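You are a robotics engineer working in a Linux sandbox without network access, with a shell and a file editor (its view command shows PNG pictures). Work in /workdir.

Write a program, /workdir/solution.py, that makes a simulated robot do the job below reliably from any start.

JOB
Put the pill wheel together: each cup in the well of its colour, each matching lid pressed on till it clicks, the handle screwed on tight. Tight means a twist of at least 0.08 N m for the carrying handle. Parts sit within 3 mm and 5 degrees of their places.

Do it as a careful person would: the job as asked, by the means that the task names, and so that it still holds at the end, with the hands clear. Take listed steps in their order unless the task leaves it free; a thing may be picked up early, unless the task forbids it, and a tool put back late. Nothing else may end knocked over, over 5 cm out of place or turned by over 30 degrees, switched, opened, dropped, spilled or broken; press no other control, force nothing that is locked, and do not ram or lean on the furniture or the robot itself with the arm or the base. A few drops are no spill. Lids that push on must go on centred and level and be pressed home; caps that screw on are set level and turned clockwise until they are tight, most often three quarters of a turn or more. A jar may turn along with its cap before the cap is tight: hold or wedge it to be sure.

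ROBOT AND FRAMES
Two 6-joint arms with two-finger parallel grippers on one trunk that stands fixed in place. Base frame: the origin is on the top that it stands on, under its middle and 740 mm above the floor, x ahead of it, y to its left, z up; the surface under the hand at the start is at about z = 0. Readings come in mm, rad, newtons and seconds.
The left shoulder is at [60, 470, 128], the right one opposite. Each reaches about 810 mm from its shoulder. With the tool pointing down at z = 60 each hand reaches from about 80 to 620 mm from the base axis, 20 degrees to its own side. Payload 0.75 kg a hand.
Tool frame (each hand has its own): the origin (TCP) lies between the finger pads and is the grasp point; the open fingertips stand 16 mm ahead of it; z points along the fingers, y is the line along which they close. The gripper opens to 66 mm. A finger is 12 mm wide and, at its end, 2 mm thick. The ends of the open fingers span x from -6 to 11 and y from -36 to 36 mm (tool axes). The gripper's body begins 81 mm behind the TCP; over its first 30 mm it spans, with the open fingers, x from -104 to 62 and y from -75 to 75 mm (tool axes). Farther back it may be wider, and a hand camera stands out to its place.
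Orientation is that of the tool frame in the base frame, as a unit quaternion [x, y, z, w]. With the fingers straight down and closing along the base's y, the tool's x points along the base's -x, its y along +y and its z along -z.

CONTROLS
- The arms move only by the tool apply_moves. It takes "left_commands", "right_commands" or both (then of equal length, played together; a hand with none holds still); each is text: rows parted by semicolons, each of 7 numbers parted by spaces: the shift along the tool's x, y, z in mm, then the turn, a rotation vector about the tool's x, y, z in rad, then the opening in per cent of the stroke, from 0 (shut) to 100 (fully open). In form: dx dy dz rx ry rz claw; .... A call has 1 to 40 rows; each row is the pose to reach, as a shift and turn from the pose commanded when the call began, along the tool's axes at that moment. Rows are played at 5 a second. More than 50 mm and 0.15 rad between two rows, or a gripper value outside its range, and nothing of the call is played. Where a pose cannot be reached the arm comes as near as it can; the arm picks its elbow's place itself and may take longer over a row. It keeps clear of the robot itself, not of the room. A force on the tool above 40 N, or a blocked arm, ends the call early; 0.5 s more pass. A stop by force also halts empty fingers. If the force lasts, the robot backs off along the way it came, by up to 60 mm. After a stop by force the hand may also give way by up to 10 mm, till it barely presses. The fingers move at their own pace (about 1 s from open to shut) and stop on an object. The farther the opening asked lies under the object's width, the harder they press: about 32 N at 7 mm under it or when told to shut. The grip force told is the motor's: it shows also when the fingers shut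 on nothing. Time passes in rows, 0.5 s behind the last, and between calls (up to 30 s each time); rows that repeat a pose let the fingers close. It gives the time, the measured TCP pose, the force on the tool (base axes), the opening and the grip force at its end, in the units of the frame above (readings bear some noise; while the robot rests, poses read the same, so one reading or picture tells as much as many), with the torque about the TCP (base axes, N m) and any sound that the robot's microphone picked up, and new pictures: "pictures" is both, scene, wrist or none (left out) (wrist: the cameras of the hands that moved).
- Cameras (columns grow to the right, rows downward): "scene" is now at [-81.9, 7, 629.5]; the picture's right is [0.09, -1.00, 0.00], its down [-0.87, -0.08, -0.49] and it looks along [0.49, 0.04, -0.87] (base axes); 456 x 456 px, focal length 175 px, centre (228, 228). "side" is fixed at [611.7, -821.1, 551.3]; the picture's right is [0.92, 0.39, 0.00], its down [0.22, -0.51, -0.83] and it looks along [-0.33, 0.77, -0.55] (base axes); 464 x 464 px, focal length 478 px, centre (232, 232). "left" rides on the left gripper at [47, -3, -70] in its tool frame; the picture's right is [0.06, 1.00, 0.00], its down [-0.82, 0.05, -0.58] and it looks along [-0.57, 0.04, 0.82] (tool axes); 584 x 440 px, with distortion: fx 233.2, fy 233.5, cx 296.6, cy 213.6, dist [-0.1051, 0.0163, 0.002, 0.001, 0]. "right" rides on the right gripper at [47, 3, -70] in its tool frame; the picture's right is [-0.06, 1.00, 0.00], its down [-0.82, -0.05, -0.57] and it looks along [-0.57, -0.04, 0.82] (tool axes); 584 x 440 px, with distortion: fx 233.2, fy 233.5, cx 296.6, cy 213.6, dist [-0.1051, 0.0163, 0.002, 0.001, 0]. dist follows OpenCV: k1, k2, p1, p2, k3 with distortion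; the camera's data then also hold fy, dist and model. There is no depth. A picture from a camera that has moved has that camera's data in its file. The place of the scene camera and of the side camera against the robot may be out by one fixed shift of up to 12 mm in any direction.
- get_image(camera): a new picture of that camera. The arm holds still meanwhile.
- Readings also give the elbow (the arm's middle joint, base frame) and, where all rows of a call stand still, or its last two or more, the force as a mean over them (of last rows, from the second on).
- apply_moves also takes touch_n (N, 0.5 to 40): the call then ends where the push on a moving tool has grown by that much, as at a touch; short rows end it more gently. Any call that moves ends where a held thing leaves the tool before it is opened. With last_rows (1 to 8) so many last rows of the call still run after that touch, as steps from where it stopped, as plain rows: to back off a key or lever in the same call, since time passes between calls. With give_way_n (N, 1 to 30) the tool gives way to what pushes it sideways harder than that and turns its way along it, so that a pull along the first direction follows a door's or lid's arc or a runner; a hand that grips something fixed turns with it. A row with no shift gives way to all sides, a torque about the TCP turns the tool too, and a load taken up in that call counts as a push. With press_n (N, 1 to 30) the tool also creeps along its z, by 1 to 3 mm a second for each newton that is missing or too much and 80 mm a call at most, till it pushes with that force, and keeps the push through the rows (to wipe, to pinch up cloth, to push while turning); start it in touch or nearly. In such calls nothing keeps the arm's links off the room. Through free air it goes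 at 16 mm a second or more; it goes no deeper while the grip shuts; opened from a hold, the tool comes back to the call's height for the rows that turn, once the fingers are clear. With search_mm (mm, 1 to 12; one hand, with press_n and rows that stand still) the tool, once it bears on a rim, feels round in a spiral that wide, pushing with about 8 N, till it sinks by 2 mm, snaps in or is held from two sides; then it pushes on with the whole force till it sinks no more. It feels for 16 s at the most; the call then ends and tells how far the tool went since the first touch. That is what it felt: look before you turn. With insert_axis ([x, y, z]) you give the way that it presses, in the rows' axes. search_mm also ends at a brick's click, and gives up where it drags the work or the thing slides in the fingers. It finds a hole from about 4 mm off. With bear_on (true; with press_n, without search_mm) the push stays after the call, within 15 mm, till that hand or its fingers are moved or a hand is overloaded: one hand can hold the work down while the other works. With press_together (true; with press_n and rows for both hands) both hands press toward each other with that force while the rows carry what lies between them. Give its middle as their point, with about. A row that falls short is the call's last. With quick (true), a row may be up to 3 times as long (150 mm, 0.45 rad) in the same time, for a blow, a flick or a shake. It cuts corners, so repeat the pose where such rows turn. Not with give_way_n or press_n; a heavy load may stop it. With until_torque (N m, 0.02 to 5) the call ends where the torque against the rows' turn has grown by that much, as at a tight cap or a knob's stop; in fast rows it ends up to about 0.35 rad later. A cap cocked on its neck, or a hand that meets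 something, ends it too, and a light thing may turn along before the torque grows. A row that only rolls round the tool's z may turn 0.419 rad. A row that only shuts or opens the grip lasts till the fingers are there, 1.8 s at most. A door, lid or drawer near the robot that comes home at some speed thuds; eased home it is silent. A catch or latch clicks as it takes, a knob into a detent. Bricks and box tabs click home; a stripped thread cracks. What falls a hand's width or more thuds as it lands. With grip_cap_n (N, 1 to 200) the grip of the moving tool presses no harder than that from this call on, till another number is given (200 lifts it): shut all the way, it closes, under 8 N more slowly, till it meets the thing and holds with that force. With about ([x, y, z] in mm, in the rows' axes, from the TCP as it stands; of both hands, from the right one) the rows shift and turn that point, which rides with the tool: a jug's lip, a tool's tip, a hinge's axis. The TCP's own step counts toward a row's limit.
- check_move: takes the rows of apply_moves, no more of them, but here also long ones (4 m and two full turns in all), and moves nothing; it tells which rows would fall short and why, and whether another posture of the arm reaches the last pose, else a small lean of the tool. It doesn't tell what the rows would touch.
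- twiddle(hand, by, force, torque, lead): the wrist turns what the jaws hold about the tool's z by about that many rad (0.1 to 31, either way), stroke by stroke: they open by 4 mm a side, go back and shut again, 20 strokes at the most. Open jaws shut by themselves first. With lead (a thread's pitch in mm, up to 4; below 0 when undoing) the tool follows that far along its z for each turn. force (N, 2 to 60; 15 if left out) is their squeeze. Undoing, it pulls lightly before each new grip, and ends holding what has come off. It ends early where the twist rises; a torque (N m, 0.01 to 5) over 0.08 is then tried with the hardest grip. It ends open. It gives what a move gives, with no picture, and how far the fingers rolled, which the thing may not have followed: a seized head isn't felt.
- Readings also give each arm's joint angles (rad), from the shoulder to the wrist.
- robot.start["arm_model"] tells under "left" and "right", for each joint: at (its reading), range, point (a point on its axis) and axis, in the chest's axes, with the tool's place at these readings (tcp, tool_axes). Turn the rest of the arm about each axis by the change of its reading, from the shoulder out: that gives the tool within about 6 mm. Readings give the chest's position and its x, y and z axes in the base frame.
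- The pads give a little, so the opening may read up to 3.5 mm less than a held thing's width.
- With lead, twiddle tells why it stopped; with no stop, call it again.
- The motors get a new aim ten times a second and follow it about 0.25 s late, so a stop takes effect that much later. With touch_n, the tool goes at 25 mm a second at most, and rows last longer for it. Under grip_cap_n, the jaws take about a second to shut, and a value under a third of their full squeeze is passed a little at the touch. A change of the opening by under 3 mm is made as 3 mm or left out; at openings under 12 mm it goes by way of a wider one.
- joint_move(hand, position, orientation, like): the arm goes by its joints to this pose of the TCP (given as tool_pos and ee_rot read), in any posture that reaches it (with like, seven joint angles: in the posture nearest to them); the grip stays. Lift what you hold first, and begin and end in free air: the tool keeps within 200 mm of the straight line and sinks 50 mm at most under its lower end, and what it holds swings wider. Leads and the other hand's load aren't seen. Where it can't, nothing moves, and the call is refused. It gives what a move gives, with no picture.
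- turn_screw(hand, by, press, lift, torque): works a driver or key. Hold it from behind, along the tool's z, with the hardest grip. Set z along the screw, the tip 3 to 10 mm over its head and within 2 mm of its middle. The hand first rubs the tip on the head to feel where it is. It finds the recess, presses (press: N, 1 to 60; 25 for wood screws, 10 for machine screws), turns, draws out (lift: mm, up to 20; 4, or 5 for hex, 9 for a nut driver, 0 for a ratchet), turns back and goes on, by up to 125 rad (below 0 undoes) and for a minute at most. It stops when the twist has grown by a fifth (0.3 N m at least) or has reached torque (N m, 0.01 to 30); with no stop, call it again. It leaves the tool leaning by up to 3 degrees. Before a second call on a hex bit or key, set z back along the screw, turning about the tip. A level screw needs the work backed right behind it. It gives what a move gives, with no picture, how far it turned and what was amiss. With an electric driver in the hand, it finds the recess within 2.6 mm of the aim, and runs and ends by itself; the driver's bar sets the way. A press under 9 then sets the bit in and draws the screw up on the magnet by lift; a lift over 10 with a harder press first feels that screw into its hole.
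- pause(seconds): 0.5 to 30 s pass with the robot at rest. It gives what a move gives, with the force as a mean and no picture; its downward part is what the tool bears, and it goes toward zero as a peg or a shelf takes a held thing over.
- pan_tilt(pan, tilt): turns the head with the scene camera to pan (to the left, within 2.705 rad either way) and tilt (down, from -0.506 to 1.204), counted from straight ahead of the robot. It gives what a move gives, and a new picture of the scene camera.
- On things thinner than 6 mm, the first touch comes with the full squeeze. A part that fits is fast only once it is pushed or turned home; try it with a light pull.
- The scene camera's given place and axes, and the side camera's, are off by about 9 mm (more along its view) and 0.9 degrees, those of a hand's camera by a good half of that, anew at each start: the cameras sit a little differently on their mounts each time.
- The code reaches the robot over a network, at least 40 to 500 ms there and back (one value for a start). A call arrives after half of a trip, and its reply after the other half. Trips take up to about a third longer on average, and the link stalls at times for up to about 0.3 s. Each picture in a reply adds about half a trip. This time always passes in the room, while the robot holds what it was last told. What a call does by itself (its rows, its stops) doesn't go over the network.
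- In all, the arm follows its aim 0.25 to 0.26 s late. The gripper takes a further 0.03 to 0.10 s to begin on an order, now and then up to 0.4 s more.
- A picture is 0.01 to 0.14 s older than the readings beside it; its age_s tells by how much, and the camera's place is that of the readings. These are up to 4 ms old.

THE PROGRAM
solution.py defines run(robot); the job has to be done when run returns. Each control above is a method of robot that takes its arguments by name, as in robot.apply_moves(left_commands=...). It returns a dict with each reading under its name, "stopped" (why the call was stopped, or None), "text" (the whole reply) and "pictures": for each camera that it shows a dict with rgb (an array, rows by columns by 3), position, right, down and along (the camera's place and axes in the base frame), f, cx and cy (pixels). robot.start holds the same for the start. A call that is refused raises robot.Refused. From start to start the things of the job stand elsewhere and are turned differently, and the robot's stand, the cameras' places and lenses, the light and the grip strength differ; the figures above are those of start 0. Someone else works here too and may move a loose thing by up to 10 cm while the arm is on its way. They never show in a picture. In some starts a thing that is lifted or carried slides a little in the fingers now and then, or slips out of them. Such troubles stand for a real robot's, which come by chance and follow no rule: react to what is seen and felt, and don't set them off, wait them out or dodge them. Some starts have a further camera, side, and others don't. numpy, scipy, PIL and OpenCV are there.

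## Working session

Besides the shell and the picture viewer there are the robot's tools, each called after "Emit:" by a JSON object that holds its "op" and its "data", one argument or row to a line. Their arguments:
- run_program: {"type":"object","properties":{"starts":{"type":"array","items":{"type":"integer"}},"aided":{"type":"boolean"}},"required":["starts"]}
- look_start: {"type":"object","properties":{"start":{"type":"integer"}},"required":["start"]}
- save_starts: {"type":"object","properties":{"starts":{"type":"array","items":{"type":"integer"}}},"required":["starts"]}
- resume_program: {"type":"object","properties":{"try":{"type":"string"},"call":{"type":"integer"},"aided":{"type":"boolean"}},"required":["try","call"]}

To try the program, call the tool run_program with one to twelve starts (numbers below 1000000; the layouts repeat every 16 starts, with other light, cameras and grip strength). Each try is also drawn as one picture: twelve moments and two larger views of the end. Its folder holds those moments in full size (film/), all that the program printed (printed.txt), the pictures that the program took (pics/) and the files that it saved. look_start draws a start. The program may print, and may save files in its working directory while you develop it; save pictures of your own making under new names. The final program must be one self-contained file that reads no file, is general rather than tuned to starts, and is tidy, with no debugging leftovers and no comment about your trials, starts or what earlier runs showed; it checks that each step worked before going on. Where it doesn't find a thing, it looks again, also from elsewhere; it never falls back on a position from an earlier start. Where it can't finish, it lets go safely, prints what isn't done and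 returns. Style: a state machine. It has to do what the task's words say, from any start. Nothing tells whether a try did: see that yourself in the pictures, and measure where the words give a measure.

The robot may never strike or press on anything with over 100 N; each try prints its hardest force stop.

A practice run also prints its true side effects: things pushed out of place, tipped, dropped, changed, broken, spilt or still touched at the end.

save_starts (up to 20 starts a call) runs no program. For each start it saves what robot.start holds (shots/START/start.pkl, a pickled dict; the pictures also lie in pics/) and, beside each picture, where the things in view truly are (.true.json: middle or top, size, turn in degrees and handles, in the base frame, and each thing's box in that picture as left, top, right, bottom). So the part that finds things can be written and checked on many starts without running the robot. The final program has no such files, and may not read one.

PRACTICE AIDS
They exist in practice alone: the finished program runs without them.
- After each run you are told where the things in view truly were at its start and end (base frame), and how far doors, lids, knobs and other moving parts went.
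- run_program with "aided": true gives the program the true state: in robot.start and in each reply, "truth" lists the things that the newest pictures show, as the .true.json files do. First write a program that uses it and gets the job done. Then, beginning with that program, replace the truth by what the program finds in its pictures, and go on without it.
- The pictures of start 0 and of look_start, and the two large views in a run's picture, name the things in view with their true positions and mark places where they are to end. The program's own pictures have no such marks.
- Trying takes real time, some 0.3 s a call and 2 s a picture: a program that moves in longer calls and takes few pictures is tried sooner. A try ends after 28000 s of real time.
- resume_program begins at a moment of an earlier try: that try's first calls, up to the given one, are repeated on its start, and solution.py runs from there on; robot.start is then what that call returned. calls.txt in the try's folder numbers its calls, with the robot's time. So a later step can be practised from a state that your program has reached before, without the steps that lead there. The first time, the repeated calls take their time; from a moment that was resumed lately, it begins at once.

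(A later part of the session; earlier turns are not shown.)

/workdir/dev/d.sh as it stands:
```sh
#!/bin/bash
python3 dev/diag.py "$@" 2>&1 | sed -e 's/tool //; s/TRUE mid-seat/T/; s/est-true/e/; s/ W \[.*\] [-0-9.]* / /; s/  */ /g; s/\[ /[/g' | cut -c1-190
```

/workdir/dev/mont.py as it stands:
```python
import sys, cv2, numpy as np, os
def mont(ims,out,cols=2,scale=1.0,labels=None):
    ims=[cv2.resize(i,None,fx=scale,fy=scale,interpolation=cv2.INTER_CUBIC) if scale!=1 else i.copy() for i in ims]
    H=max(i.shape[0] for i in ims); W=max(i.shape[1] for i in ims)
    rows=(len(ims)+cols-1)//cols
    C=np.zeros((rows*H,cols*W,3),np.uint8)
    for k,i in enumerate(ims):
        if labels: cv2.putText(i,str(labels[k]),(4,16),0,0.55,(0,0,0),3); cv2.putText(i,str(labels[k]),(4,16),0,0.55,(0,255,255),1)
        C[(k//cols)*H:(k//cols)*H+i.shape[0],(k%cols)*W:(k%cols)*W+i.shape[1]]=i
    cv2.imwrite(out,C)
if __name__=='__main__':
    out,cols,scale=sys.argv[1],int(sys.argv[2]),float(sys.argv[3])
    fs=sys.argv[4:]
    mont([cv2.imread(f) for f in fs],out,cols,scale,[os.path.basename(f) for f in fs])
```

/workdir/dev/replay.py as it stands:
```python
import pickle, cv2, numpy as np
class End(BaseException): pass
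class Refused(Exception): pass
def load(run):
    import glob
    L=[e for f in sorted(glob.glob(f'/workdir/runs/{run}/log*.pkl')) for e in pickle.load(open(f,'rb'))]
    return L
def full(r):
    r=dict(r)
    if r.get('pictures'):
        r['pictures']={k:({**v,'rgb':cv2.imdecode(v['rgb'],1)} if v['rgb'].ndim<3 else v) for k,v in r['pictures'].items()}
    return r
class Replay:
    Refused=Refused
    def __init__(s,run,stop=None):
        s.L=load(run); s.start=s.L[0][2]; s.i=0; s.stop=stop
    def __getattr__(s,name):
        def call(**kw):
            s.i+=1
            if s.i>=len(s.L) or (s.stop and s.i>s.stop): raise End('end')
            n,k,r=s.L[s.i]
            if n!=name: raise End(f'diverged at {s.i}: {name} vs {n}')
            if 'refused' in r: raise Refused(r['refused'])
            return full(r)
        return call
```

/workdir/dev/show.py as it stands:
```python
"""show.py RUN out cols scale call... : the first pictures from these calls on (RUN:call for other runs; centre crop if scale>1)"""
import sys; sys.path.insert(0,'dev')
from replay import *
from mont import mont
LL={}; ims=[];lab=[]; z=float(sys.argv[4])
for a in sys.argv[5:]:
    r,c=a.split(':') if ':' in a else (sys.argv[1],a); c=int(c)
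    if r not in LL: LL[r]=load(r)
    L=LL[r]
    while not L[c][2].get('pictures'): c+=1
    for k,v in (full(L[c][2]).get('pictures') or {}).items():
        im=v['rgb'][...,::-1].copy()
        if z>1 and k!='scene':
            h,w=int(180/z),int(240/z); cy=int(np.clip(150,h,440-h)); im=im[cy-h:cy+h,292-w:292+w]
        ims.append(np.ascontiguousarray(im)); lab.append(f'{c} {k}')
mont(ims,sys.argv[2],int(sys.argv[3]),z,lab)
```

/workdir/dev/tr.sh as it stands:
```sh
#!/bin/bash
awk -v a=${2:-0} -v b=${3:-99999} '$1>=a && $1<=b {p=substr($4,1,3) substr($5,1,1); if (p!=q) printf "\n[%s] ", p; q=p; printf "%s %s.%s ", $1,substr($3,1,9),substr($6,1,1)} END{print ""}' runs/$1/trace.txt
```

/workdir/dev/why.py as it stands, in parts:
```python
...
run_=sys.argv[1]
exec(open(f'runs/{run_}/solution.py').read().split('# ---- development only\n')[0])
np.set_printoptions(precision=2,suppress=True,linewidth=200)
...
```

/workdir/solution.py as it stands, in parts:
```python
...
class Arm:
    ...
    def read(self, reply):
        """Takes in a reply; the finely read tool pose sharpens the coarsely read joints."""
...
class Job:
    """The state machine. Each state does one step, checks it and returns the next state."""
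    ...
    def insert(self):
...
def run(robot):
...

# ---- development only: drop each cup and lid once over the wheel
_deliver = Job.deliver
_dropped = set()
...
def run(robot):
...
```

Emit:
{"op": "run_program", "data": {
  "starts": [80,81,82,83],
  "aided": true
}}

```text
start 80: the program ran to its end; ended at 2562 s after 874 calls; force stops 0; side effects: none; picture: runs/040_start80/film.png
truly, at the start (base frame, mm): pill wheel middle [326.0, -21.0, 11.0], turned 100.0 degrees; pill cup middle [188.0, 183.0, 20.0], turned -118.0 degrees; pill cup middle [310.0, 187.0, 20.0], turned -37.0 degrees; pill cup middle [361.0, 253.0, 20.0], turned 29.0 degrees; pill cup middle [239.0, 414.0, 20.0], turned 25.0 degrees; pill cup middle [303.0, 379.0, 20.0], turned 116.0 degrees; pill cup middle [188.0, 265.0, 20.0], turned -61.0 degrees; pill cup middle [516.0, 275.0, 20.0], turned -74.0 degrees; pill cup lid middle [579.0, -352.0, 7.0], turned 150.0 degrees; pill cup lid middle [144.0, -125.0, 7.0], turned -174.0 degrees; pill cup lid middle [127.0, -333.0, 7.0], turned -3.0 degrees; pill cup lid middle [187.0, -256.0, 7.0], turned -150.0 degrees; pill cup lid middle [555.0, -250.0, 7.0], turned 178.0 degrees; pill cup lid middle [487.0, -164.0, 7.0], turned -168.0 degrees; pill cup lid middle [118.0, -194.0, 7.0], turned -10.0 degrees; carrying handle middle [366.0, -295.0, 16.0], turned -96.0 degrees
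truly, at the end (base frame, mm): pill wheel middle [319.0, -18.0, 11.0], turned 95.0 degrees; pill cup middle [385.0, -11.0, 29.0], turned -111.0 degrees; pill cup middle [364.0, -65.0, 29.0], turned 115.0 degrees; pill cup middle [309.0, -83.0, 29.0], turned -138.0 degrees; pill cup middle [262.0, -52.0, 29.0], turned -165.0 degrees; pill cup middle [257.0, 6.0, 29.0], turned 105.0 degrees; pill cup middle [298.0, 45.0, 29.0], turned -39.0 degrees; pill cup middle [355.0, 37.0, 29.0], turned -30.0 degrees; pill cup lid middle [385.0, -11.0, 47.0], turned -99.0 degrees; pill cup lid middle [364.0, -65.0, 47.0], turned -169.0 degrees; pill cup lid middle [309.0, -83.0, 47.0], turned -58.0 degrees; pill cup lid middle [262.0, -52.0, 47.0], turned 38.0 degrees; pill cup lid middle [257.0, 6.0, 47.0], turned 91.0 degrees; pill cup lid middle [298.0, 45.0, 47.0], turned -145.0 degrees; pill cup lid middle [355.0, 37.0, 47.0], turned -58.0 degrees; carrying handle middle [319.0, -18.0, 49.0], turned 107.0 degrees
184 red lid no stray
215 orange lid no stray
251 yellow lid no stray
286 green lid stray z 24 tilt 14 true 163 err [3. 3. 3.]
405 teal lid stray z 18 tilt 28 true 155 err [3. 3. 3.]
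509 blue lid stray z 24 tilt 26 true 157 err [3. 3. 1.]
617 purple lid stray z 30 tilt 93 true 90 err [ 3.  4. -0.]
744 handle stray z 53 tilt 20 true 21 err [3. 2. 1.]
Interrupted in lift: stopped in row 7 (left hand): the held thing left the tool; the commanded pose is now the measured one
765 handle stray z 27 tilt 92 true 92 err [ 4. -1.  1.]
The pill wheel is put together.
calls 875 cpu 128 {'prepare': 1, 'calibrate': 1, 'survey': 12, 'approach': 44, 'check_ends': 32, 'grasp': 37, 'lift': 36, 'deliver': 20, 'insert': 20, 'release': 11, 'inspect': 9, 'recover': 9, 'back_off': 10, 'search_wheel': 9, 'press': 7, 'work_free': 6, 'carry_to_spot': 15, 'set_down': 15, 'start_thread': 1, 'screw': 4, 'next_stroke': 3, 'regrip': 3, 'tighten': 1, 'leave_handle': 1, 'finish': 1}

start 81: the program ran to its end; ended at 4203 s after 1436 calls; force stops 0; side effects: patio bottle1 was pushed out of place; patio bottle2 was pushed out of place; picture: runs/040_start81/film.png
truly, at the start (base frame, mm): pill wheel middle [205.0, -24.0, 11.0], turned -5.0 degrees; pill cup middle [343.0, 274.0, 20.0], turned 101.0 degrees; pill cup middle [364.0, 115.0, 20.0], turned -15.0 degrees; pill cup middle [466.0, 297.0, 20.0], turned -69.0 degrees; pill cup middle [274.0, 184.0, 20.0], turned -169.0 degrees; pill cup middle [451.0, 142.0, 20.0], turned -35.0 degrees; pill cup middle [174.0, 296.0, 20.0], turned 42.0 degrees; pill cup middle [354.0, 367.0, 20.0], turned -63.0 degrees; pill cup lid middle [413.0, -198.0, 7.0], turned 126.0 degrees; pill cup lid middle [256.0, -341.0, 7.0], turned 173.0 degrees; pill cup lid middle [382.0, -466.0, 7.0], turned 24.0 degrees; pill cup lid middle [392.0, -307.0, 7.0], turned -62.0 degrees; pill cup lid middle [101.0, -296.0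, 7.0], turned 49.0 degrees; pill cup lid middle [511.0, -315.0, 7.0], turned -177.0 degrees; pill cup lid middle [390.0, -100.0, 7.0], turned -19.0 degrees; carrying handle middle [303.0, -266.0, 16.0], turned -160.0 degrees
truly, at the end (base frame, mm): pill wheel middle [148.0, -23.0, 11.0], turned -17.0 degrees; pill cup middle [129.0, -87.0, 29.0], turned 49.0 degrees; pill cup middle [87.0, -48.0, 29.0], turned -50.0 degrees; pill cup middle [90.0, 10.0, 29.0], turned -164.0 degrees; pill cup middle [138.0, 41.0, 29.0], turned 126.0 degrees; pill cup middle [192.0, 26.0, 29.0], turned -3.0 degrees; pill cup middle [214.0, -28.0, 29.0], turned 15.0 degrees; pill cup middle [186.0, -77.0, 29.0], turned 12.0 degrees; pill cup lid middle [124.0, -18.0, 16.0], turned -149.0 degrees; pill cup lid middle [95.0, -81.0, 30.0], turned -134.0 degrees; pill cup lid middle [90.0, 10.0, 47.0], turned 72.0 degrees; pill cup lid middle [138.0, 41.0, 47.0], turned -109.0 degrees; pill cup lid middle [192.0, 26.0, 47.0], turned 134.0 degrees; pill cup lid middle [214.0, -28.0, 47.0], turned 60.0 degrees; pill cup lid middle [185.0, -77.0, 48.0], turned -72.0 degrees; carrying handle middle [235.0, -183.0, 40.0], turned 105.0 degrees
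188 red lid stray z 21 tilt 23 true 180 err [-5.  2.  5.]
203 red lid stray z 21 tilt 22 true 180 err [-5.  2.  5.]
219 red lid stray z 21 tilt 19 true 180 err [-5.  3.  5.]
235 red lid stray z 21 tilt 19 true 180 err [-5.  3.  5.]
251 red lid stray z 20 tilt 17 true 180 err [-5.  3.  4.]
266 red lid stray z 22 tilt 15 true 180 err [-5.  3.  6.]
280 red lid stray z 23 tilt 21 true 180 err [-5.  3.  7.]
294 red lid stray z 23 tilt 22 true 180 err [-5.  3.  7.]
308 red lid stray z 22 tilt 20 true 180 err [-4.  3.  6.]
323 red lid stray z 22 tilt 21 true 180 err [-5.  3.  6.]
337 red lid stray z 22 tilt 21 true 180 err [-5.  3.  6.]
351 red lid stray z 50 tilt 0 true 180 err [  8. -62.  34.]
363 red lid stray z 22 tilt 20 true 180 err [-3.  2.  6.]
377 red lid stray z 22 tilt 22 true 180 err [-4.  3.  6.]
414 orange lid no stray
446 yellow lid no stray
555 teal lid no stray
589 blue lid stray z 50 tilt 0 true 23 err [-8. -3. -0.]
660 purple lid no stray
677 purple lid no stray
694 purple lid no stray
711 purple lid no stray
728 purple lid no stray
745 purple lid no stray
767 purple lid no stray
784 purple lid no stray
805 purple lid no stray
826 purple lid no stray
918 orange lid stray z 50 tilt 0 true 90 err [-13.  36.  20.]
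930 orange lid stray z 50 tilt 0 true 90 err [-13.  36.  20.]
944 orange lid no stray
965 orange lid stray z 50 tilt 0 true 90 err [-13.  36.  20.]
979 orange lid stray z 50 tilt 0 true 90 err [-13.  36.  20.]
991 orange lid stray z 50 tilt 0 true 90 err [-13.  36.  20.]
1006 orange lid no stray
1060 handle stray z 49 tilt 44 true 45 err [-5.  3.  1.]
Not done: red lid, orange lid, purple lid, handle
calls 1437 cpu 382 {'prepare': 1, 'calibrate': 1, 'survey': 42, 'approach': 94, 'check_ends': 54, 'grasp': 55, 'lift': 33, 'deliver': 25, 'insert': 25, 'release': 10, 'inspect': 6, 'recover': 8, 'back_off': 30, 'search_wheel': 36, 'search_table': 12, 'postpone': 2, 'press': 5, 'carry_to_spot': 15, 'set_down': 15, 'work_free': 2, 'put_aside': 7, 'finish': 1}

start 82: the program ran to its end; ended at 1669 s after 663 calls; force stops 0; side effects: none; picture: runs/040_start82/film.png
truly, at the start (base frame, mm): pill wheel middle [249.0, 101.0, 11.0], turned -94.0 degrees; pill cup middle [519.0, 203.0, 20.0], turned 167.0 degrees; pill cup middle [464.0, 263.0, 20.0], turned 79.0 degrees; pill cup middle [272.0, 404.0, 20.0], turned -155.0 degrees; pill cup middle [363.0, 306.0, 20.0], turned -38.0 degrees; pill cup middle [469.0, 129.0, 20.0], turned -120.0 degrees; pill cup middle [248.0, 480.0, 20.0], turned -80.0 degrees; pill cup middle [50.0, 128.0, 20.0], turned 19.0 degrees; pill cup lid middle [106.0, -254.0, 7.0], turned -127.0 degrees; pill cup lid middle [505.0, -225.0, 7.0], turned -34.0 degrees; pill cup lid middle [340.0, -149.0, 7.0], turned 59.0 degrees; pill cup lid middle [371.0, -229.0, 7.0], turned -68.0 degrees; pill cup lid middle [281.0, -233.0, 7.0], turned 5.0 degrees; pill cup lid middle [524.0, 14.0, 7.0], turned -8.0 degrees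; pill cup lid middle [477.0, -79.0, 7.0], turned 35.0 degrees; carrying handle middle [226.0, -147.0, 16.0], turned 123.0 degrees
truly, at the end (base frame, mm): pill wheel middle [249.0, 102.0, 11.0], turned -94.0 degrees; pill cup middle [183.0, 107.0, 29.0], turned 118.0 degrees; pill cup middle [211.0, 156.0, 29.0], turned -17.0 degrees; pill cup middle [267.0, 165.0, 29.0], turned -128.0 degrees; pill cup middle [311.0, 127.0, 29.0], turned -73.0 degrees; pill cup middle [307.0, 69.0, 29.0], turned -162.0 degrees; pill cup middle [260.0, 38.0, 29.0], turned -174.0 degrees; pill cup middle [204.0, 54.0, 29.0], turned 89.0 degrees; pill cup lid middle [183.0, 107.0, 47.0], turned -150.0 degrees; pill cup lid middle [211.0, 156.0, 47.0], turned -41.0 degrees; pill cup lid middle [267.0, 165.0, 47.0], turned -92.0 degrees; pill cup lid middle [311.0, 127.0, 47.0], turned -109.0 degrees; pill cup lid middle [307.0, 69.0, 47.0], turned 102.0 degrees; pill cup lid middle [260.0, 38.0, 47.0], turned 35.0 degrees; pill cup lid middle [204.0, 54.0, 47.0], turned 145.0 degrees; carrying handle middle [249.0, 102.0, 49.0], turned 146.0 degrees
273 orange lid no stray
311 yellow lid no stray
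342 green lid no stray
461 blue lid no stray
494 purple lid no stray
549 handle stray z 47 tilt 43 true 44 err [ 4.  0. -1.]
Interrupted in deliver: stopped in row 9 (left hand): the held thing left the tool; the commanded pose is now the measured one
The pill wheel is put together.
calls 664 cpu 68 {'prepare': 1, 'calibrate': 1, 'survey': 10, 'approach': 29, 'check_ends': 21, 'grasp': 27, 'lift': 27, 'deliver': 19, 'insert': 18, 'release': 9, 'inspect': 4, 'recover': 9, 'back_off': 9, 'carry_to_spot': 8, 'set_down': 8, 'press': 7, 'search_wheel': 6, 'work_free': 1, 'start_thread': 1, 'screw': 4, 'next_stroke': 3, 'regrip': 3, 'tighten': 1, 'leave_handle': 1, 'finish': 1}

start 83: the program ran to its end; ended at 2104 s after 711 calls; force stops 0; side effects: none; picture: runs/040_start83/film.png
truly, at the start (base frame, mm): pill wheel middle [265.0, -43.0, 11.0], turned -38.0 degrees; pill cup middle [275.0, 214.0, 20.0], turned -18.0 degrees; pill cup middle [98.0, 246.0, 20.0], turned -159.0 degrees; pill cup middle [324.0, 317.0, 20.0], turned -129.0 degrees; pill cup middle [469.0, 173.0, 20.0], turned -36.0 degrees; pill cup middle [406.0, 339.0, 20.0], turned 52.0 degrees; pill cup middle [346.0, 190.0, 20.0], turned 66.0 degrees; pill cup middle [215.0, 387.0, 20.0], turned -147.0 degrees; pill cup lid middle [306.0, -343.0, 7.0], turned 133.0 degrees; pill cup lid middle [419.0, -333.0, 7.0], turned 103.0 degrees; pill cup lid middle [179.0, -276.0, 7.0], turned -77.0 degrees; pill cup lid middle [397.0, -408.0, 7.0], turned 68.0 degrees; pill cup lid middle [478.0, -198.0, 7.0], turned 95.0 degrees; pill cup lid middle [487.0, -284.0, 7.0], turned 15.0 degrees; pill cup lid middle [270.0, -253.0, 7.0], turned 108.0 degrees; carrying handle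 middle [379.0, -260.0, 16.0], turned -7.0 degrees
truly, at the end (base frame, mm): pill wheel middle [261.0, -57.0, 11.0], turned -37.0 degrees; pill cup middle [221.0, -110.0, 29.0], turned -42.0 degrees; pill cup middle [219.0, -7.0, 29.0], turned 163.0 degrees; pill cup middle [274.0, 8.0, 29.0], turned 3.0 degrees; pill cup middle [320.0, -27.0, 29.0], turned -2.0 degrees; pill cup middle [322.0, -84.0, 29.0], turned -167.0 degrees; pill cup middle [278.0, -121.0, 29.0], turned 72.0 degrees; pill cup lid middle [221.0, -110.0, 47.0], turned 139.0 degrees; pill cup lid middle [195.0, -60.0, 47.0], turned -119.0 degrees; pill cup lid middle [219.0, -7.0, 47.0], turned -56.0 degrees; pill cup lid middle [274.0, 8.0, 47.0], turned 116.0 degrees; pill cup lid middle [320.0, -27.0, 47.0], turned 30.0 degrees; pill cup lid middle [322.0, -84.0, 47.0], turned -20.0 degrees; pill cup lid middle [278.0, -121.0, 47.0], turned 158.0 degrees; carrying handle middle [261.0, -57.0, 49.0], turned 117.0 degrees; fish oil bottle middle [700.0, -550.0, 43.0], turned -98.0 degrees
178 red lid no stray
213 orange lid no stray
248 yellow lid no stray
278 green lid no stray
316 teal lid stray z 35 tilt 85 true 90 err [ 0. -2.  5.]
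407 blue lid stray z 16 tilt 21 true 164 err [-0.  0.  4.]
611 handle no stray
The pill wheel is put together.
calls 712 cpu 86 {'prepare': 1, 'calibrate': 1, 'survey': 10, 'approach': 31, 'check_ends': 24, 'grasp': 28, 'lift': 28, 'deliver': 19, 'insert': 19, 'release': 10, 'inspect': 6, 'recover': 8, 'back_off': 8, 'search_wheel': 7, 'press': 7, 'work_free': 3, 'carry_to_spot': 9, 'set_down': 9, 'search_table': 1, 'postpone': 1, 'start_thread': 1, 'screw': 4, 'next_stroke': 3, 'regrip': 3, 'tighten': 1, 'leave_handle': 1, 'finish': 1}
```

```bash
cd /workdir && dev/tr.sh 040_start81 176 240; dev/tr.sh 040_start81 400 430; dev/tr.sh 040_start81 640 720; dev/tr.sh 040_start81 820 1437 | cut -c1-2500; python3 dev/show.py 040_start81 dev/a.png 4 1.3 185 188 190 191 192 193 205 207
```

```text
[redl] 176 insert.r 179 recover.r 179 back_off.r 181 survey.r 183 search_wh.r 188 approach.r 189 check_end.r 189 approach.r 190 grasp.r 194 back_off.r 196 survey.r 198 search_wh.r 203 approach.r 204 check_end.r 204 approach.r 205 grasp.r 210 back_off.r 212 survey.r 214 search_wh.r 219 approach.r 220 check_end.r 220 approach.r 221 grasp.r 226 back_off.r 228 survey.r 230 search_wh.r 235 approach.r 236 check_end.r 236 approach.r 237 grasp.r 

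[oral] 402 lift.r 403 deliver.r 404 insert.r 407 recover.r 407 back_off.r 409 survey.r 411 search_wh.r 414 search_ta.r 427 postpone.r 427 survey.r 
[yell] 429 approach.r 430 check_end.r 430 grasp.r 

[purl] 640 lift.r 641 deliver.r 642 insert.r 645 recover.r 645 back_off.r 647 survey.r 649 approach.r 650 check_end.r 650 approach.r 651 survey.r 653 approach.r 654 check_end.r 654 approach.r 655 survey.r 657 search_wh.r 660 search_ta.r 670 approach.r 671 check_end.r 671 approach.r 672 survey.r 674 search_wh.r 677 search_ta.r 687 approach.r 688 check_end.r 688 approach.r 689 survey.r 691 search_wh.r 694 search_ta.r 704 approach.r 705 check_end.r 705 approach.r 706 survey.r 708 search_wh.r 711 search_ta.r 

[purl] 821 survey.r 823 search_wh.r 826 search_ta.r 836 approach.r 837 check_end.r 837 approach.r 838 grasp.r 842 lift.r 843 carry_to_.r 844 set_down.r 855 approach.r 857 check_end.r 857 grasp.r 862 lift.r 863 carry_to_.r 864 set_down.r 874 approach.r 875 check_end.r 876 grasp.r 881 lift.r 882 carry_to_.r 884 set_down.r 892 approach.r 893 check_end.r 893 grasp.r 897 lift.r 898 deliver.r 899 insert.r 909 release.r 
[oral] 911 approach.r 913 survey.r 915 search_wh.r 918 approach.r 919 check_end.r 919 grasp.r 923 back_off.r 925 survey.r 927 search_wh.r 930 approach.r 931 check_end.r 932 approach.r 933 grasp.r 937 back_off.r 939 survey.r 941 search_wh.r 944 press.r 958 inspect.r 961 search_wh.r 965 approach.r 966 check_end.r 967 approach.r 968 grasp.r 972 back_off.r 974 survey.r 976 search_wh.r 979 approach.r 980 check_end.r 980 grasp.r 984 back_off.r 986 survey.r 988 search_wh.r 991 approach.r 992 check_end.r 993 approach.r 995 grasp.l 999 back_off.l 1001 survey.l 1003 search_wh.l 1006 search_ta.r 1019 postpone.r 1019 survey.r 
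[hanr] 1021 inspect. 1024 approach. 1025 grasp. 1030 lift. 1031 carry_to_. 1032 set_down. 1041 approach. 1042 grasp. 1046 lift. 1047 deliver. 1049 insert. 1052 recover. 1052 back_off. 1054 survey. 1057 search_wh. 1060 approach. 1061 grasp. 1065 work_free. 1066 lift. 1067 carry_to_. 1068 set_down. 1078 inspect. 1081 approach. 1082 grasp. 1086 lift. 1087 deliver. 1089 insert. 1126 put_aside. 1126 carry_to_. 1127 set_down. 1136 approach. 1137 grasp. 1141 lift. 1142 deliver. 1143 insert. 1182 put_aside. 1182 carry_to_. 1183 set_down. 1191 approach. 1192 grasp. 1196 lift. 1197 deliver. 1198 insert. 1234 put_aside. 1234 carry_to_. 1235 set_down. 1243 approach. 1244 grasp. 1248 lift. 1249 deliver. 1250 insert. 1282 put_aside. 1282 carry_to_. 1283 set_down. 1290 approach. 1291 grasp. 1295 lift. 1296 deliver. 1297 insert. 1333 put_aside. 1333 carry_to_. 1334 set_down. 1341 approach. 1342 grasp. 1346 lift. 1347 deliver. 1348 insert. 1381 put_aside. 1381 carry_to_. 1382 set_down. 1389 approach. 1390 grasp. 1394 lift. 1395 deliver. 1396 insert. 1425 put_aside. 1425 carry_to_. 1426 set_down. 
[Nonr] 1433 inspect. 1436 finish. 
```

View /workdir/dev/a.png

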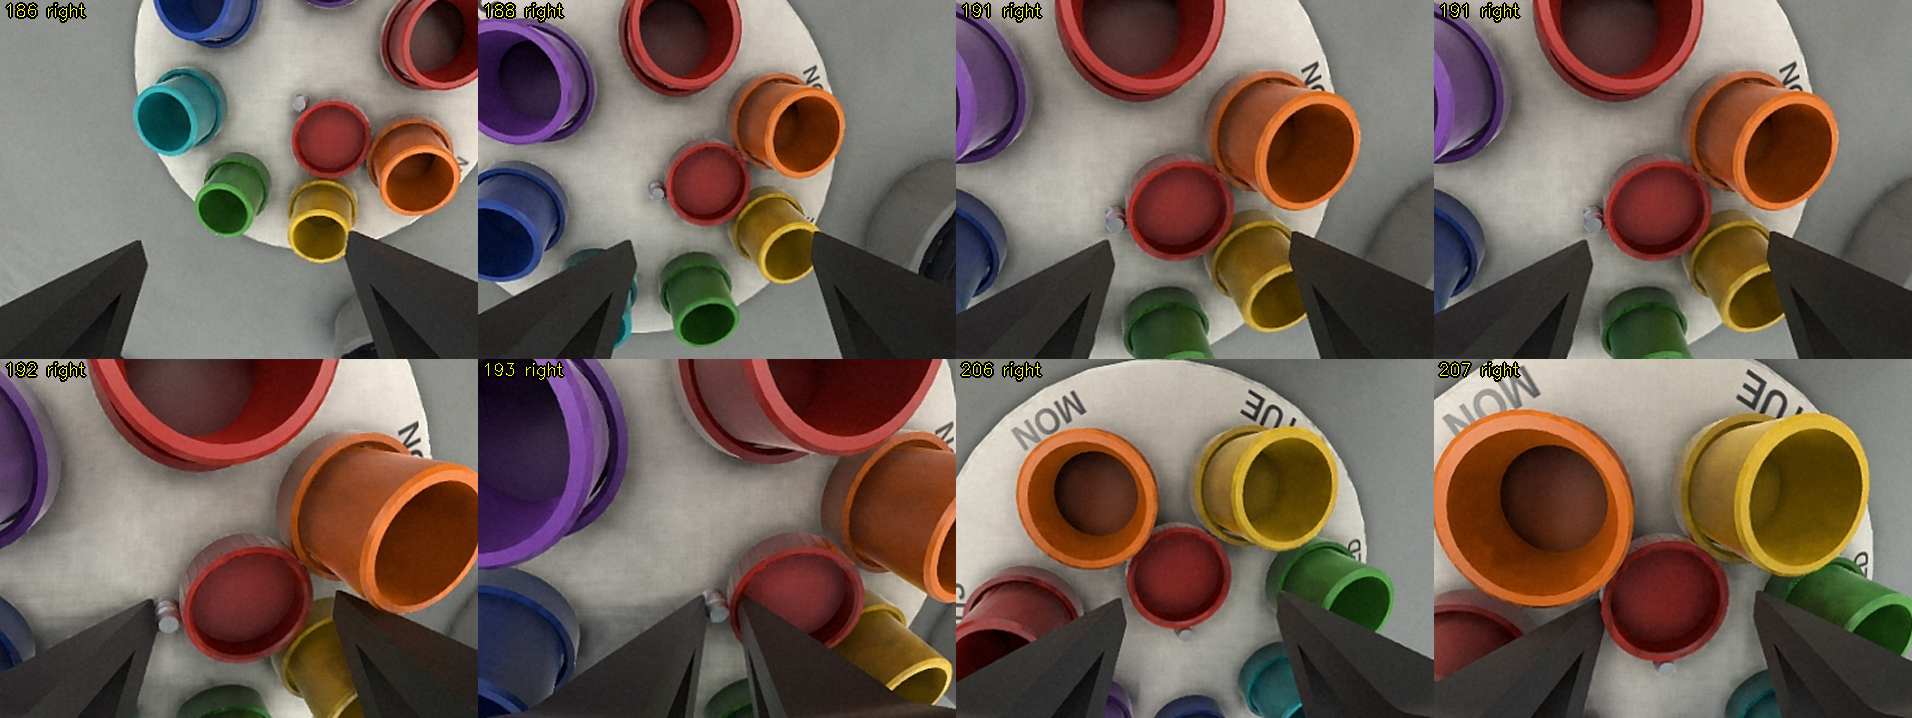

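View /workdir/runs/040_start81/film.png

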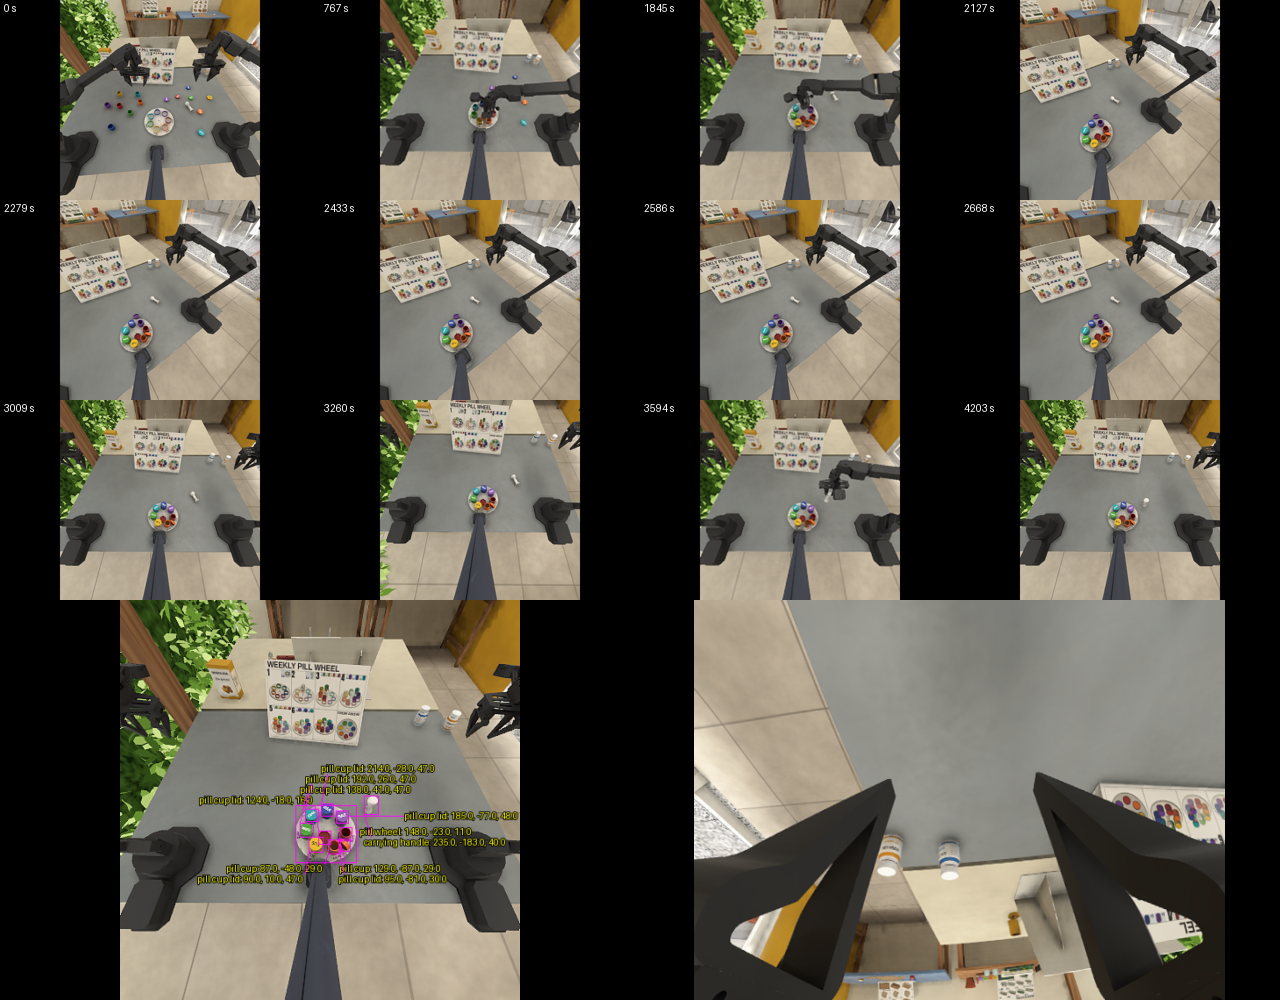

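```bash
cd /workdir && python3 dev/show.py 040_start81 dev/a.png 4 1 208 209 224 225 649 650 669 670 671 837 911 912; python3 - <<'EOF'
import json,glob,collections
c=collections.Counter()
for f in glob.glob('/workdir/shots/*/pics/000_scene.true.json'):
    for t in json.load(open(f))['things']:
        if not t['name'].startswith(('pill','carry')): c[(t['name'],tuple(round(v,-1) for v in t['centre']),tuple(round(v) for v in t['size']))]+=1
for k,v in sorted(c.items())[:30]: print(k,v)
EOF
```

```text
(no output)
```

View /workdir/dev/a.png

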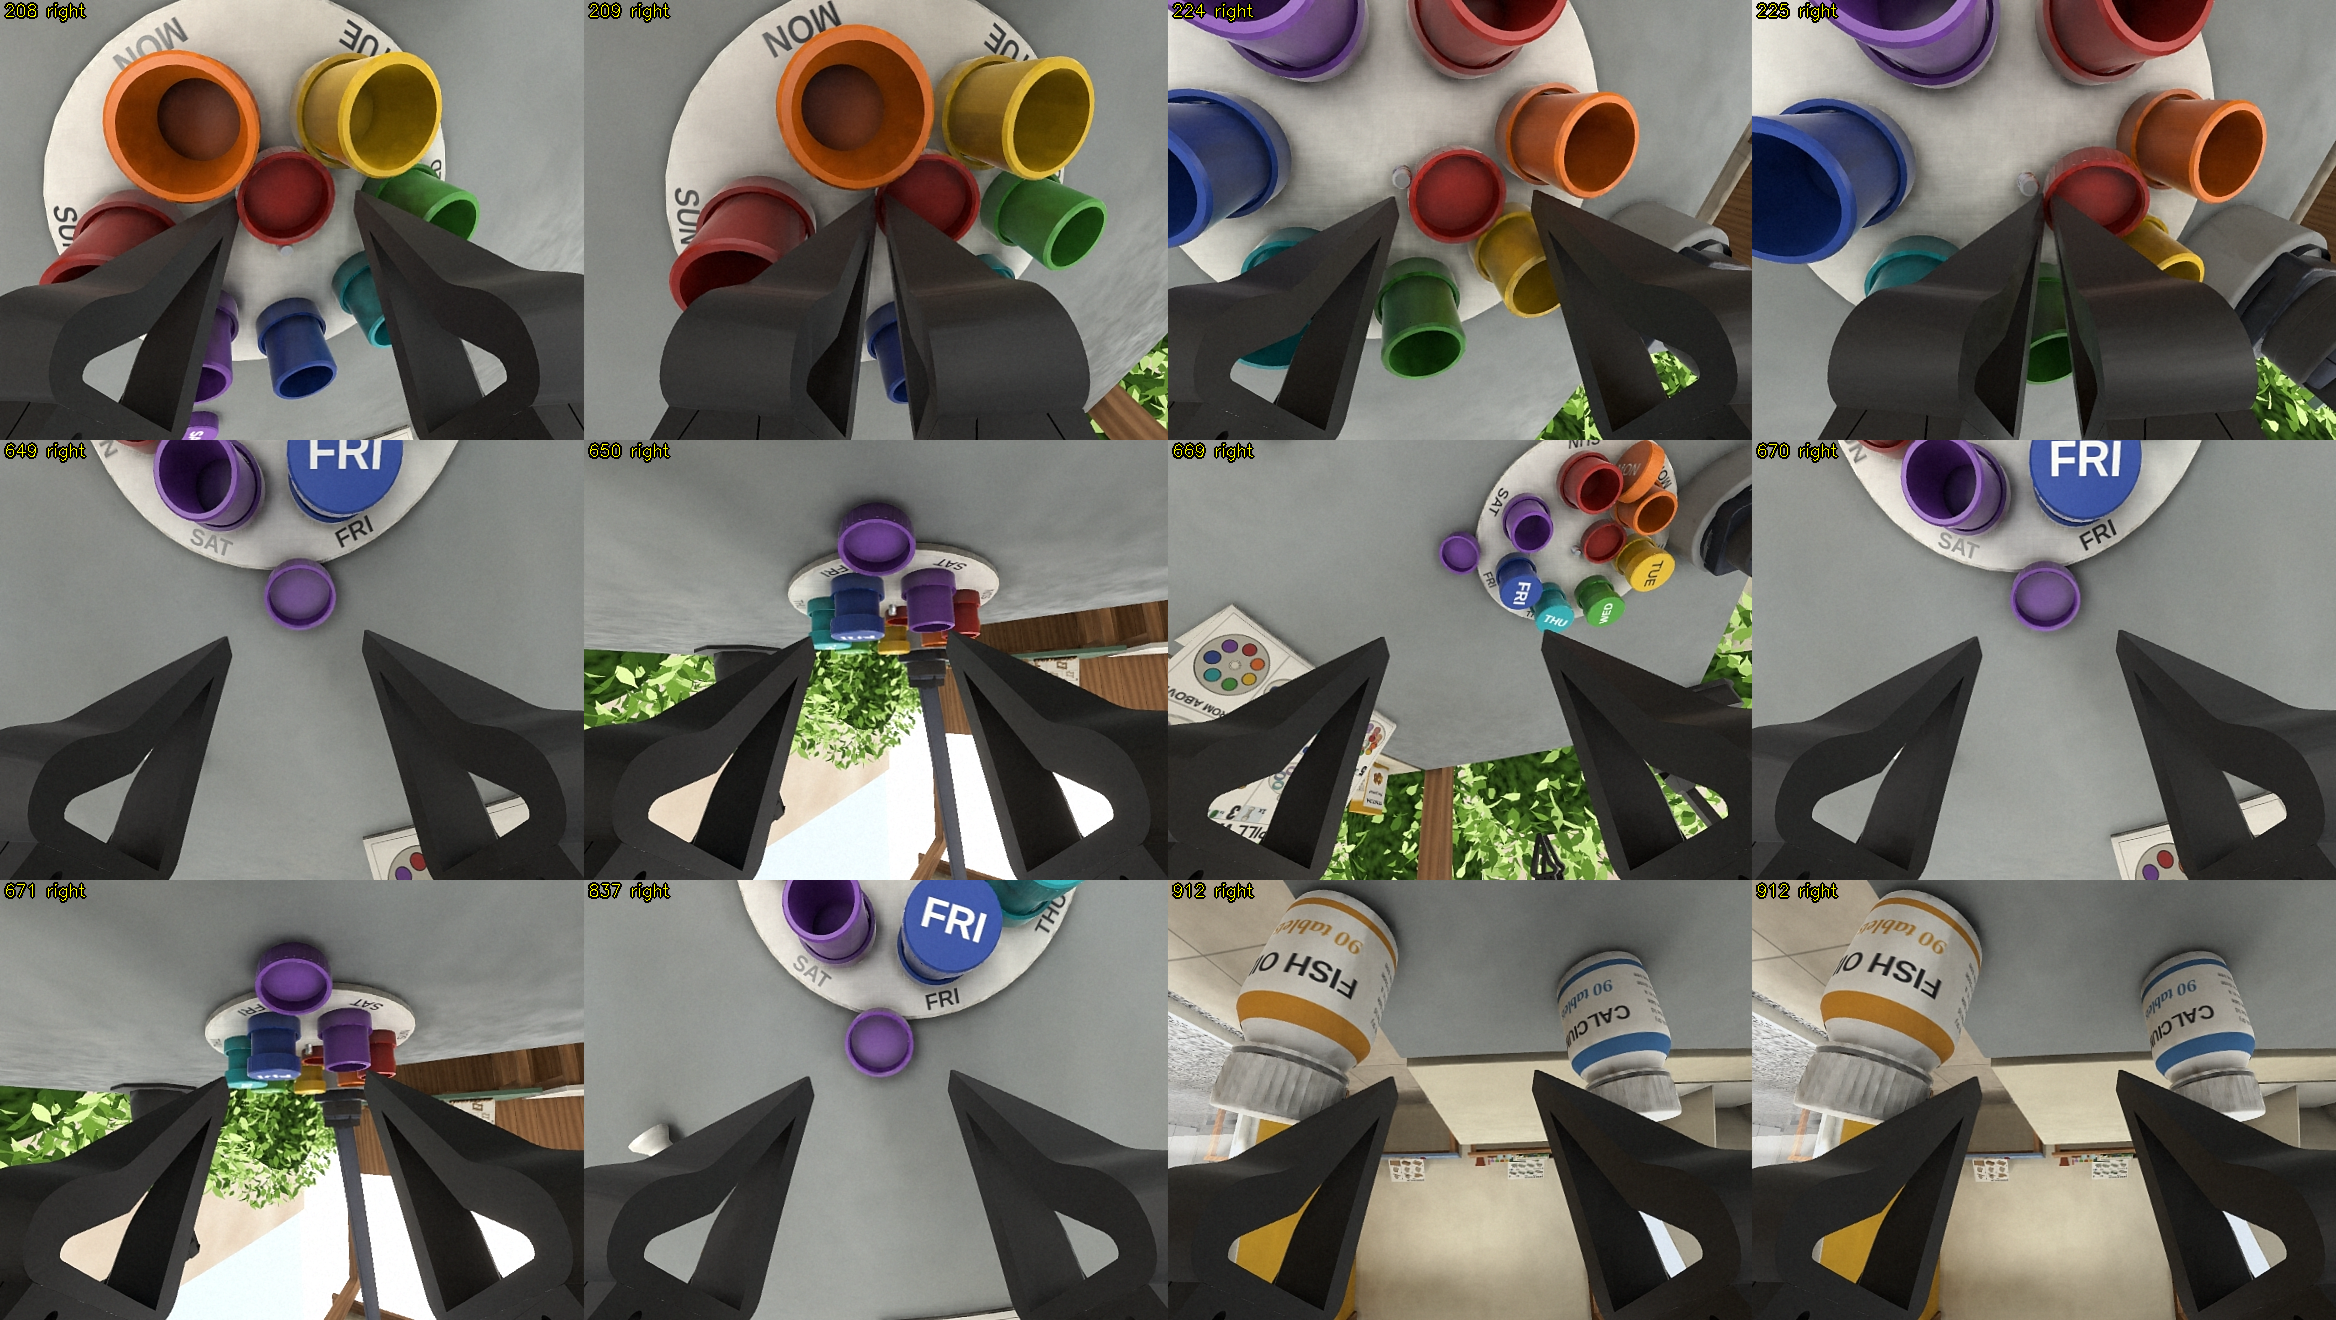

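```bash
cd /workdir && dev/d.sh 040_start81 200 914 > /tmp/d81.txt; awk '/^20[5-9] /,/^210 /' /tmp/d81.txt | head -16; awk '/^649 /,/^651 /' /tmp/d81.txt;  awk '/^670 /,/^672 /' /tmp/d81.txt; awk '/^910 /,/^914 /' /tmp/d81.txt | head
```

```text
205 r n 3 [160.6 -35.7 79.6] F [0.0 -1.1 0.9] op 49.9 
206 r n 4 [160.1 -35.0 63.7] F [0.9 0.1 1.4] op 49.9 
 fit wheel r12 sup 0.85 n 516 step [0.0 0.0 -0.1] [0.3 -0.2 -0.2]
207 r n 8 [159.7 -31.5 38.9] F [1.1 2.0 6.7] op 49.2 
 fit wheel r12 sup 0.81 n 464 step [0.1 0.1 0.1] [0.3 -0.1 -0.2]
208 r n 5 [160.0 -31.2 38.7] F [-1.1 2.1 6.4] op 49.2 
 fit wheel r12 sup 0.81 n 470 step [0.2 0.2 0.0] [0.2 -0.1 -0.2]
209 r n 4 [161.7 -35.9 32.1] F [1.4 0.4 0.5] op 2.5 
== back_off red lid
210 r n 4 [158.4 -30.8 37.6] F [-0.9 7.5 10.8] op 52.2 
649 r n17 [264.0 -81.3 80.7] F [-2.3 -3.3 0.2] op 56.4 
 fit part r14 sup 0.97 n 62 step [-1.7 1.2 5.2] [0.0 0.1 -0.0]
 fit part r14 sup 0.97 n 62 step [-2.2 3.2 5.2] [0.0 0.1 -0.0]
== check_ends purple lid
== approach purple lid
650 r n36 [281.4 -89.8 85.7] F [-3.1 -3.1 0.2] op 56.4 
 fit part r14 sup 0.44 n 28 step [-2.2 -1.2 0.0] [-0.1 0.2 0.0]
 fit part r14 sup 0.44 n 28 step [-2.2 -1.2 0.0] [-0.1 0.2 0.0]
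== survey purple lid
651 r n28 [348.6 -461.1 255.6] F [2.4 0.3 0.4] op 56.4 
670 r n20 [264.5 -77.2 83.2] F [-2.4 -3.3 -0.4] op 58.0 
 fit part r14 sup 1.00 n 62 step [-1.7 1.2 5.4] [0.0 0.1 0.0]
 fit part r14 sup 1.00 n 62 step [-2.5 -1.7 5.4] [0.0 0.1 0.0]
== check_ends purple lid
== approach purple lid
671 r n36 [282.1 -90.3 86.6] F [-1.6 -1.9 -0.1] op 58.0 
 fit part r14 sup 0.42 n 27 step [-2.3 -0.9 0.6] [-0.2 0.2 0.0]
 fit part r14 sup 0.42 n 27 step [-2.3 -0.9 0.6] [-0.2 0.2 0.0]
== survey purple lid
672 r n28 [349.1 -461.0 256.7] F [3.9 0.7 1.2] op 58.0 
910 r n 8 [182.6 -74.6 128.2] F [0.0 -0.3 -2.3] op 54.1 
 fit wheel r12 sup 0.77 n 375 step [-0.0 -0.1 0.2] [0.1 -0.2 0.1]
== approach orange lid
912 r n42 [705.9 -581.9 88.2] F [-2.8 0.2 0.4] op 58.0 
 fit part r14 sup 0.00 n 0 step [0.0 0.0 0.0] [0.0 0.0 0.0]
 fit part r14 sup 0.00 n 0 step [0.0 0.0 0.0] [0.0 0.0 0.0]
== survey orange lid
913 r n17 [349.4 -461.8 258.6] F [3.8 -0.5 1.7] op 58.0 
== search_wheel orange lid
0 red lid stray z 21 tilt 23 true 180 err [-5.0 2.0 5.0]
```

```bash
cd /workdir && cat > dev/grabm.py <<'EOF'
"""grabm.py RUN : replay, and save the close views of strays"""
import sys; sys.path.insert(0,'dev')
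from replay import *
run_=sys.argv[1]
exec(open(f'runs/{run_}/solution.py').read().split('# ---- development only\n')[0])
R=Replay(run_,int(sys.argv[2])); OUT=[]; R.log=[]; IN=[False]
_v=Job.sight_wheel
def vw(j,p):
    w=_v(j,p); d=dict((j.arm.reply.get('pictures') or {}).get(j.arm.name) or {})
    if w is not None and IN[0] and d:
        d['rgb']=cv2.imencode('.png',d['rgb'])[1]
        OUT[-1]['views'].append(dict(data=d,frame=p.frame.copy(),wheel=w.copy(),hidden=cv2.imencode('.png',p.hidden)[1],truth=j.arm.reply.get('truth') or [],call=R.i,kind=IN[0],stray=j.table.strays.get(j.part)))
    return w
Job.sight_wheel=vw
_s=Job.search_wheel
def sw(j):
    OUT.append(dict(run=run_,call=R.i,views=[],part=tuple(j.part),fitted=[tuple(p) for p in j.table.fitted],loose={tuple(k):v.copy() for k,v in j.table.loose.items()}))
    IN[0]='far'; s=_s(j); IN[0]=False; OUT[-1]['stray']=j.table.strays.get(j.part); return s
sw.__name__='search_wheel'; Job.search_wheel=sw
_m=Job.measure_loose
def ml(j,*g):
    IN[0]='near'; r=_m(j,*g); IN[0]=False; return r
Job.measure_loose=ml
import io,contextlib
try:
    with contextlib.redirect_stdout(io.StringIO()): run(R)
except BaseException as e: print(repr(e))
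pickle.dump([d for d in OUT if d.get('stray') is not None],open(f'/workdir/dev/near_{run_}.pkl','wb')); print(run_,len(OUT))
EOF
(for a in "039_start75 999" "039_start77 850" "040_start80 999" "040_start83 999" "038_start71 420"; do python3 dev/grabm.py $a; done &
for a in "039_start76 510" "039_start78 999" "040_start81 620" "038_start72 560" "038_start73 480"; do python3 dev/grabm.py $a; done; wait)
```

```text
End('end')
039_start76 6
039_start75 6
039_start78 7
End('end')
039_start77 14
End('end')
040_start81 18
040_start80 9
040_start83 7
End('end')
038_start72 9
End('end')
038_start71 7
End('end')
038_start73 8
```

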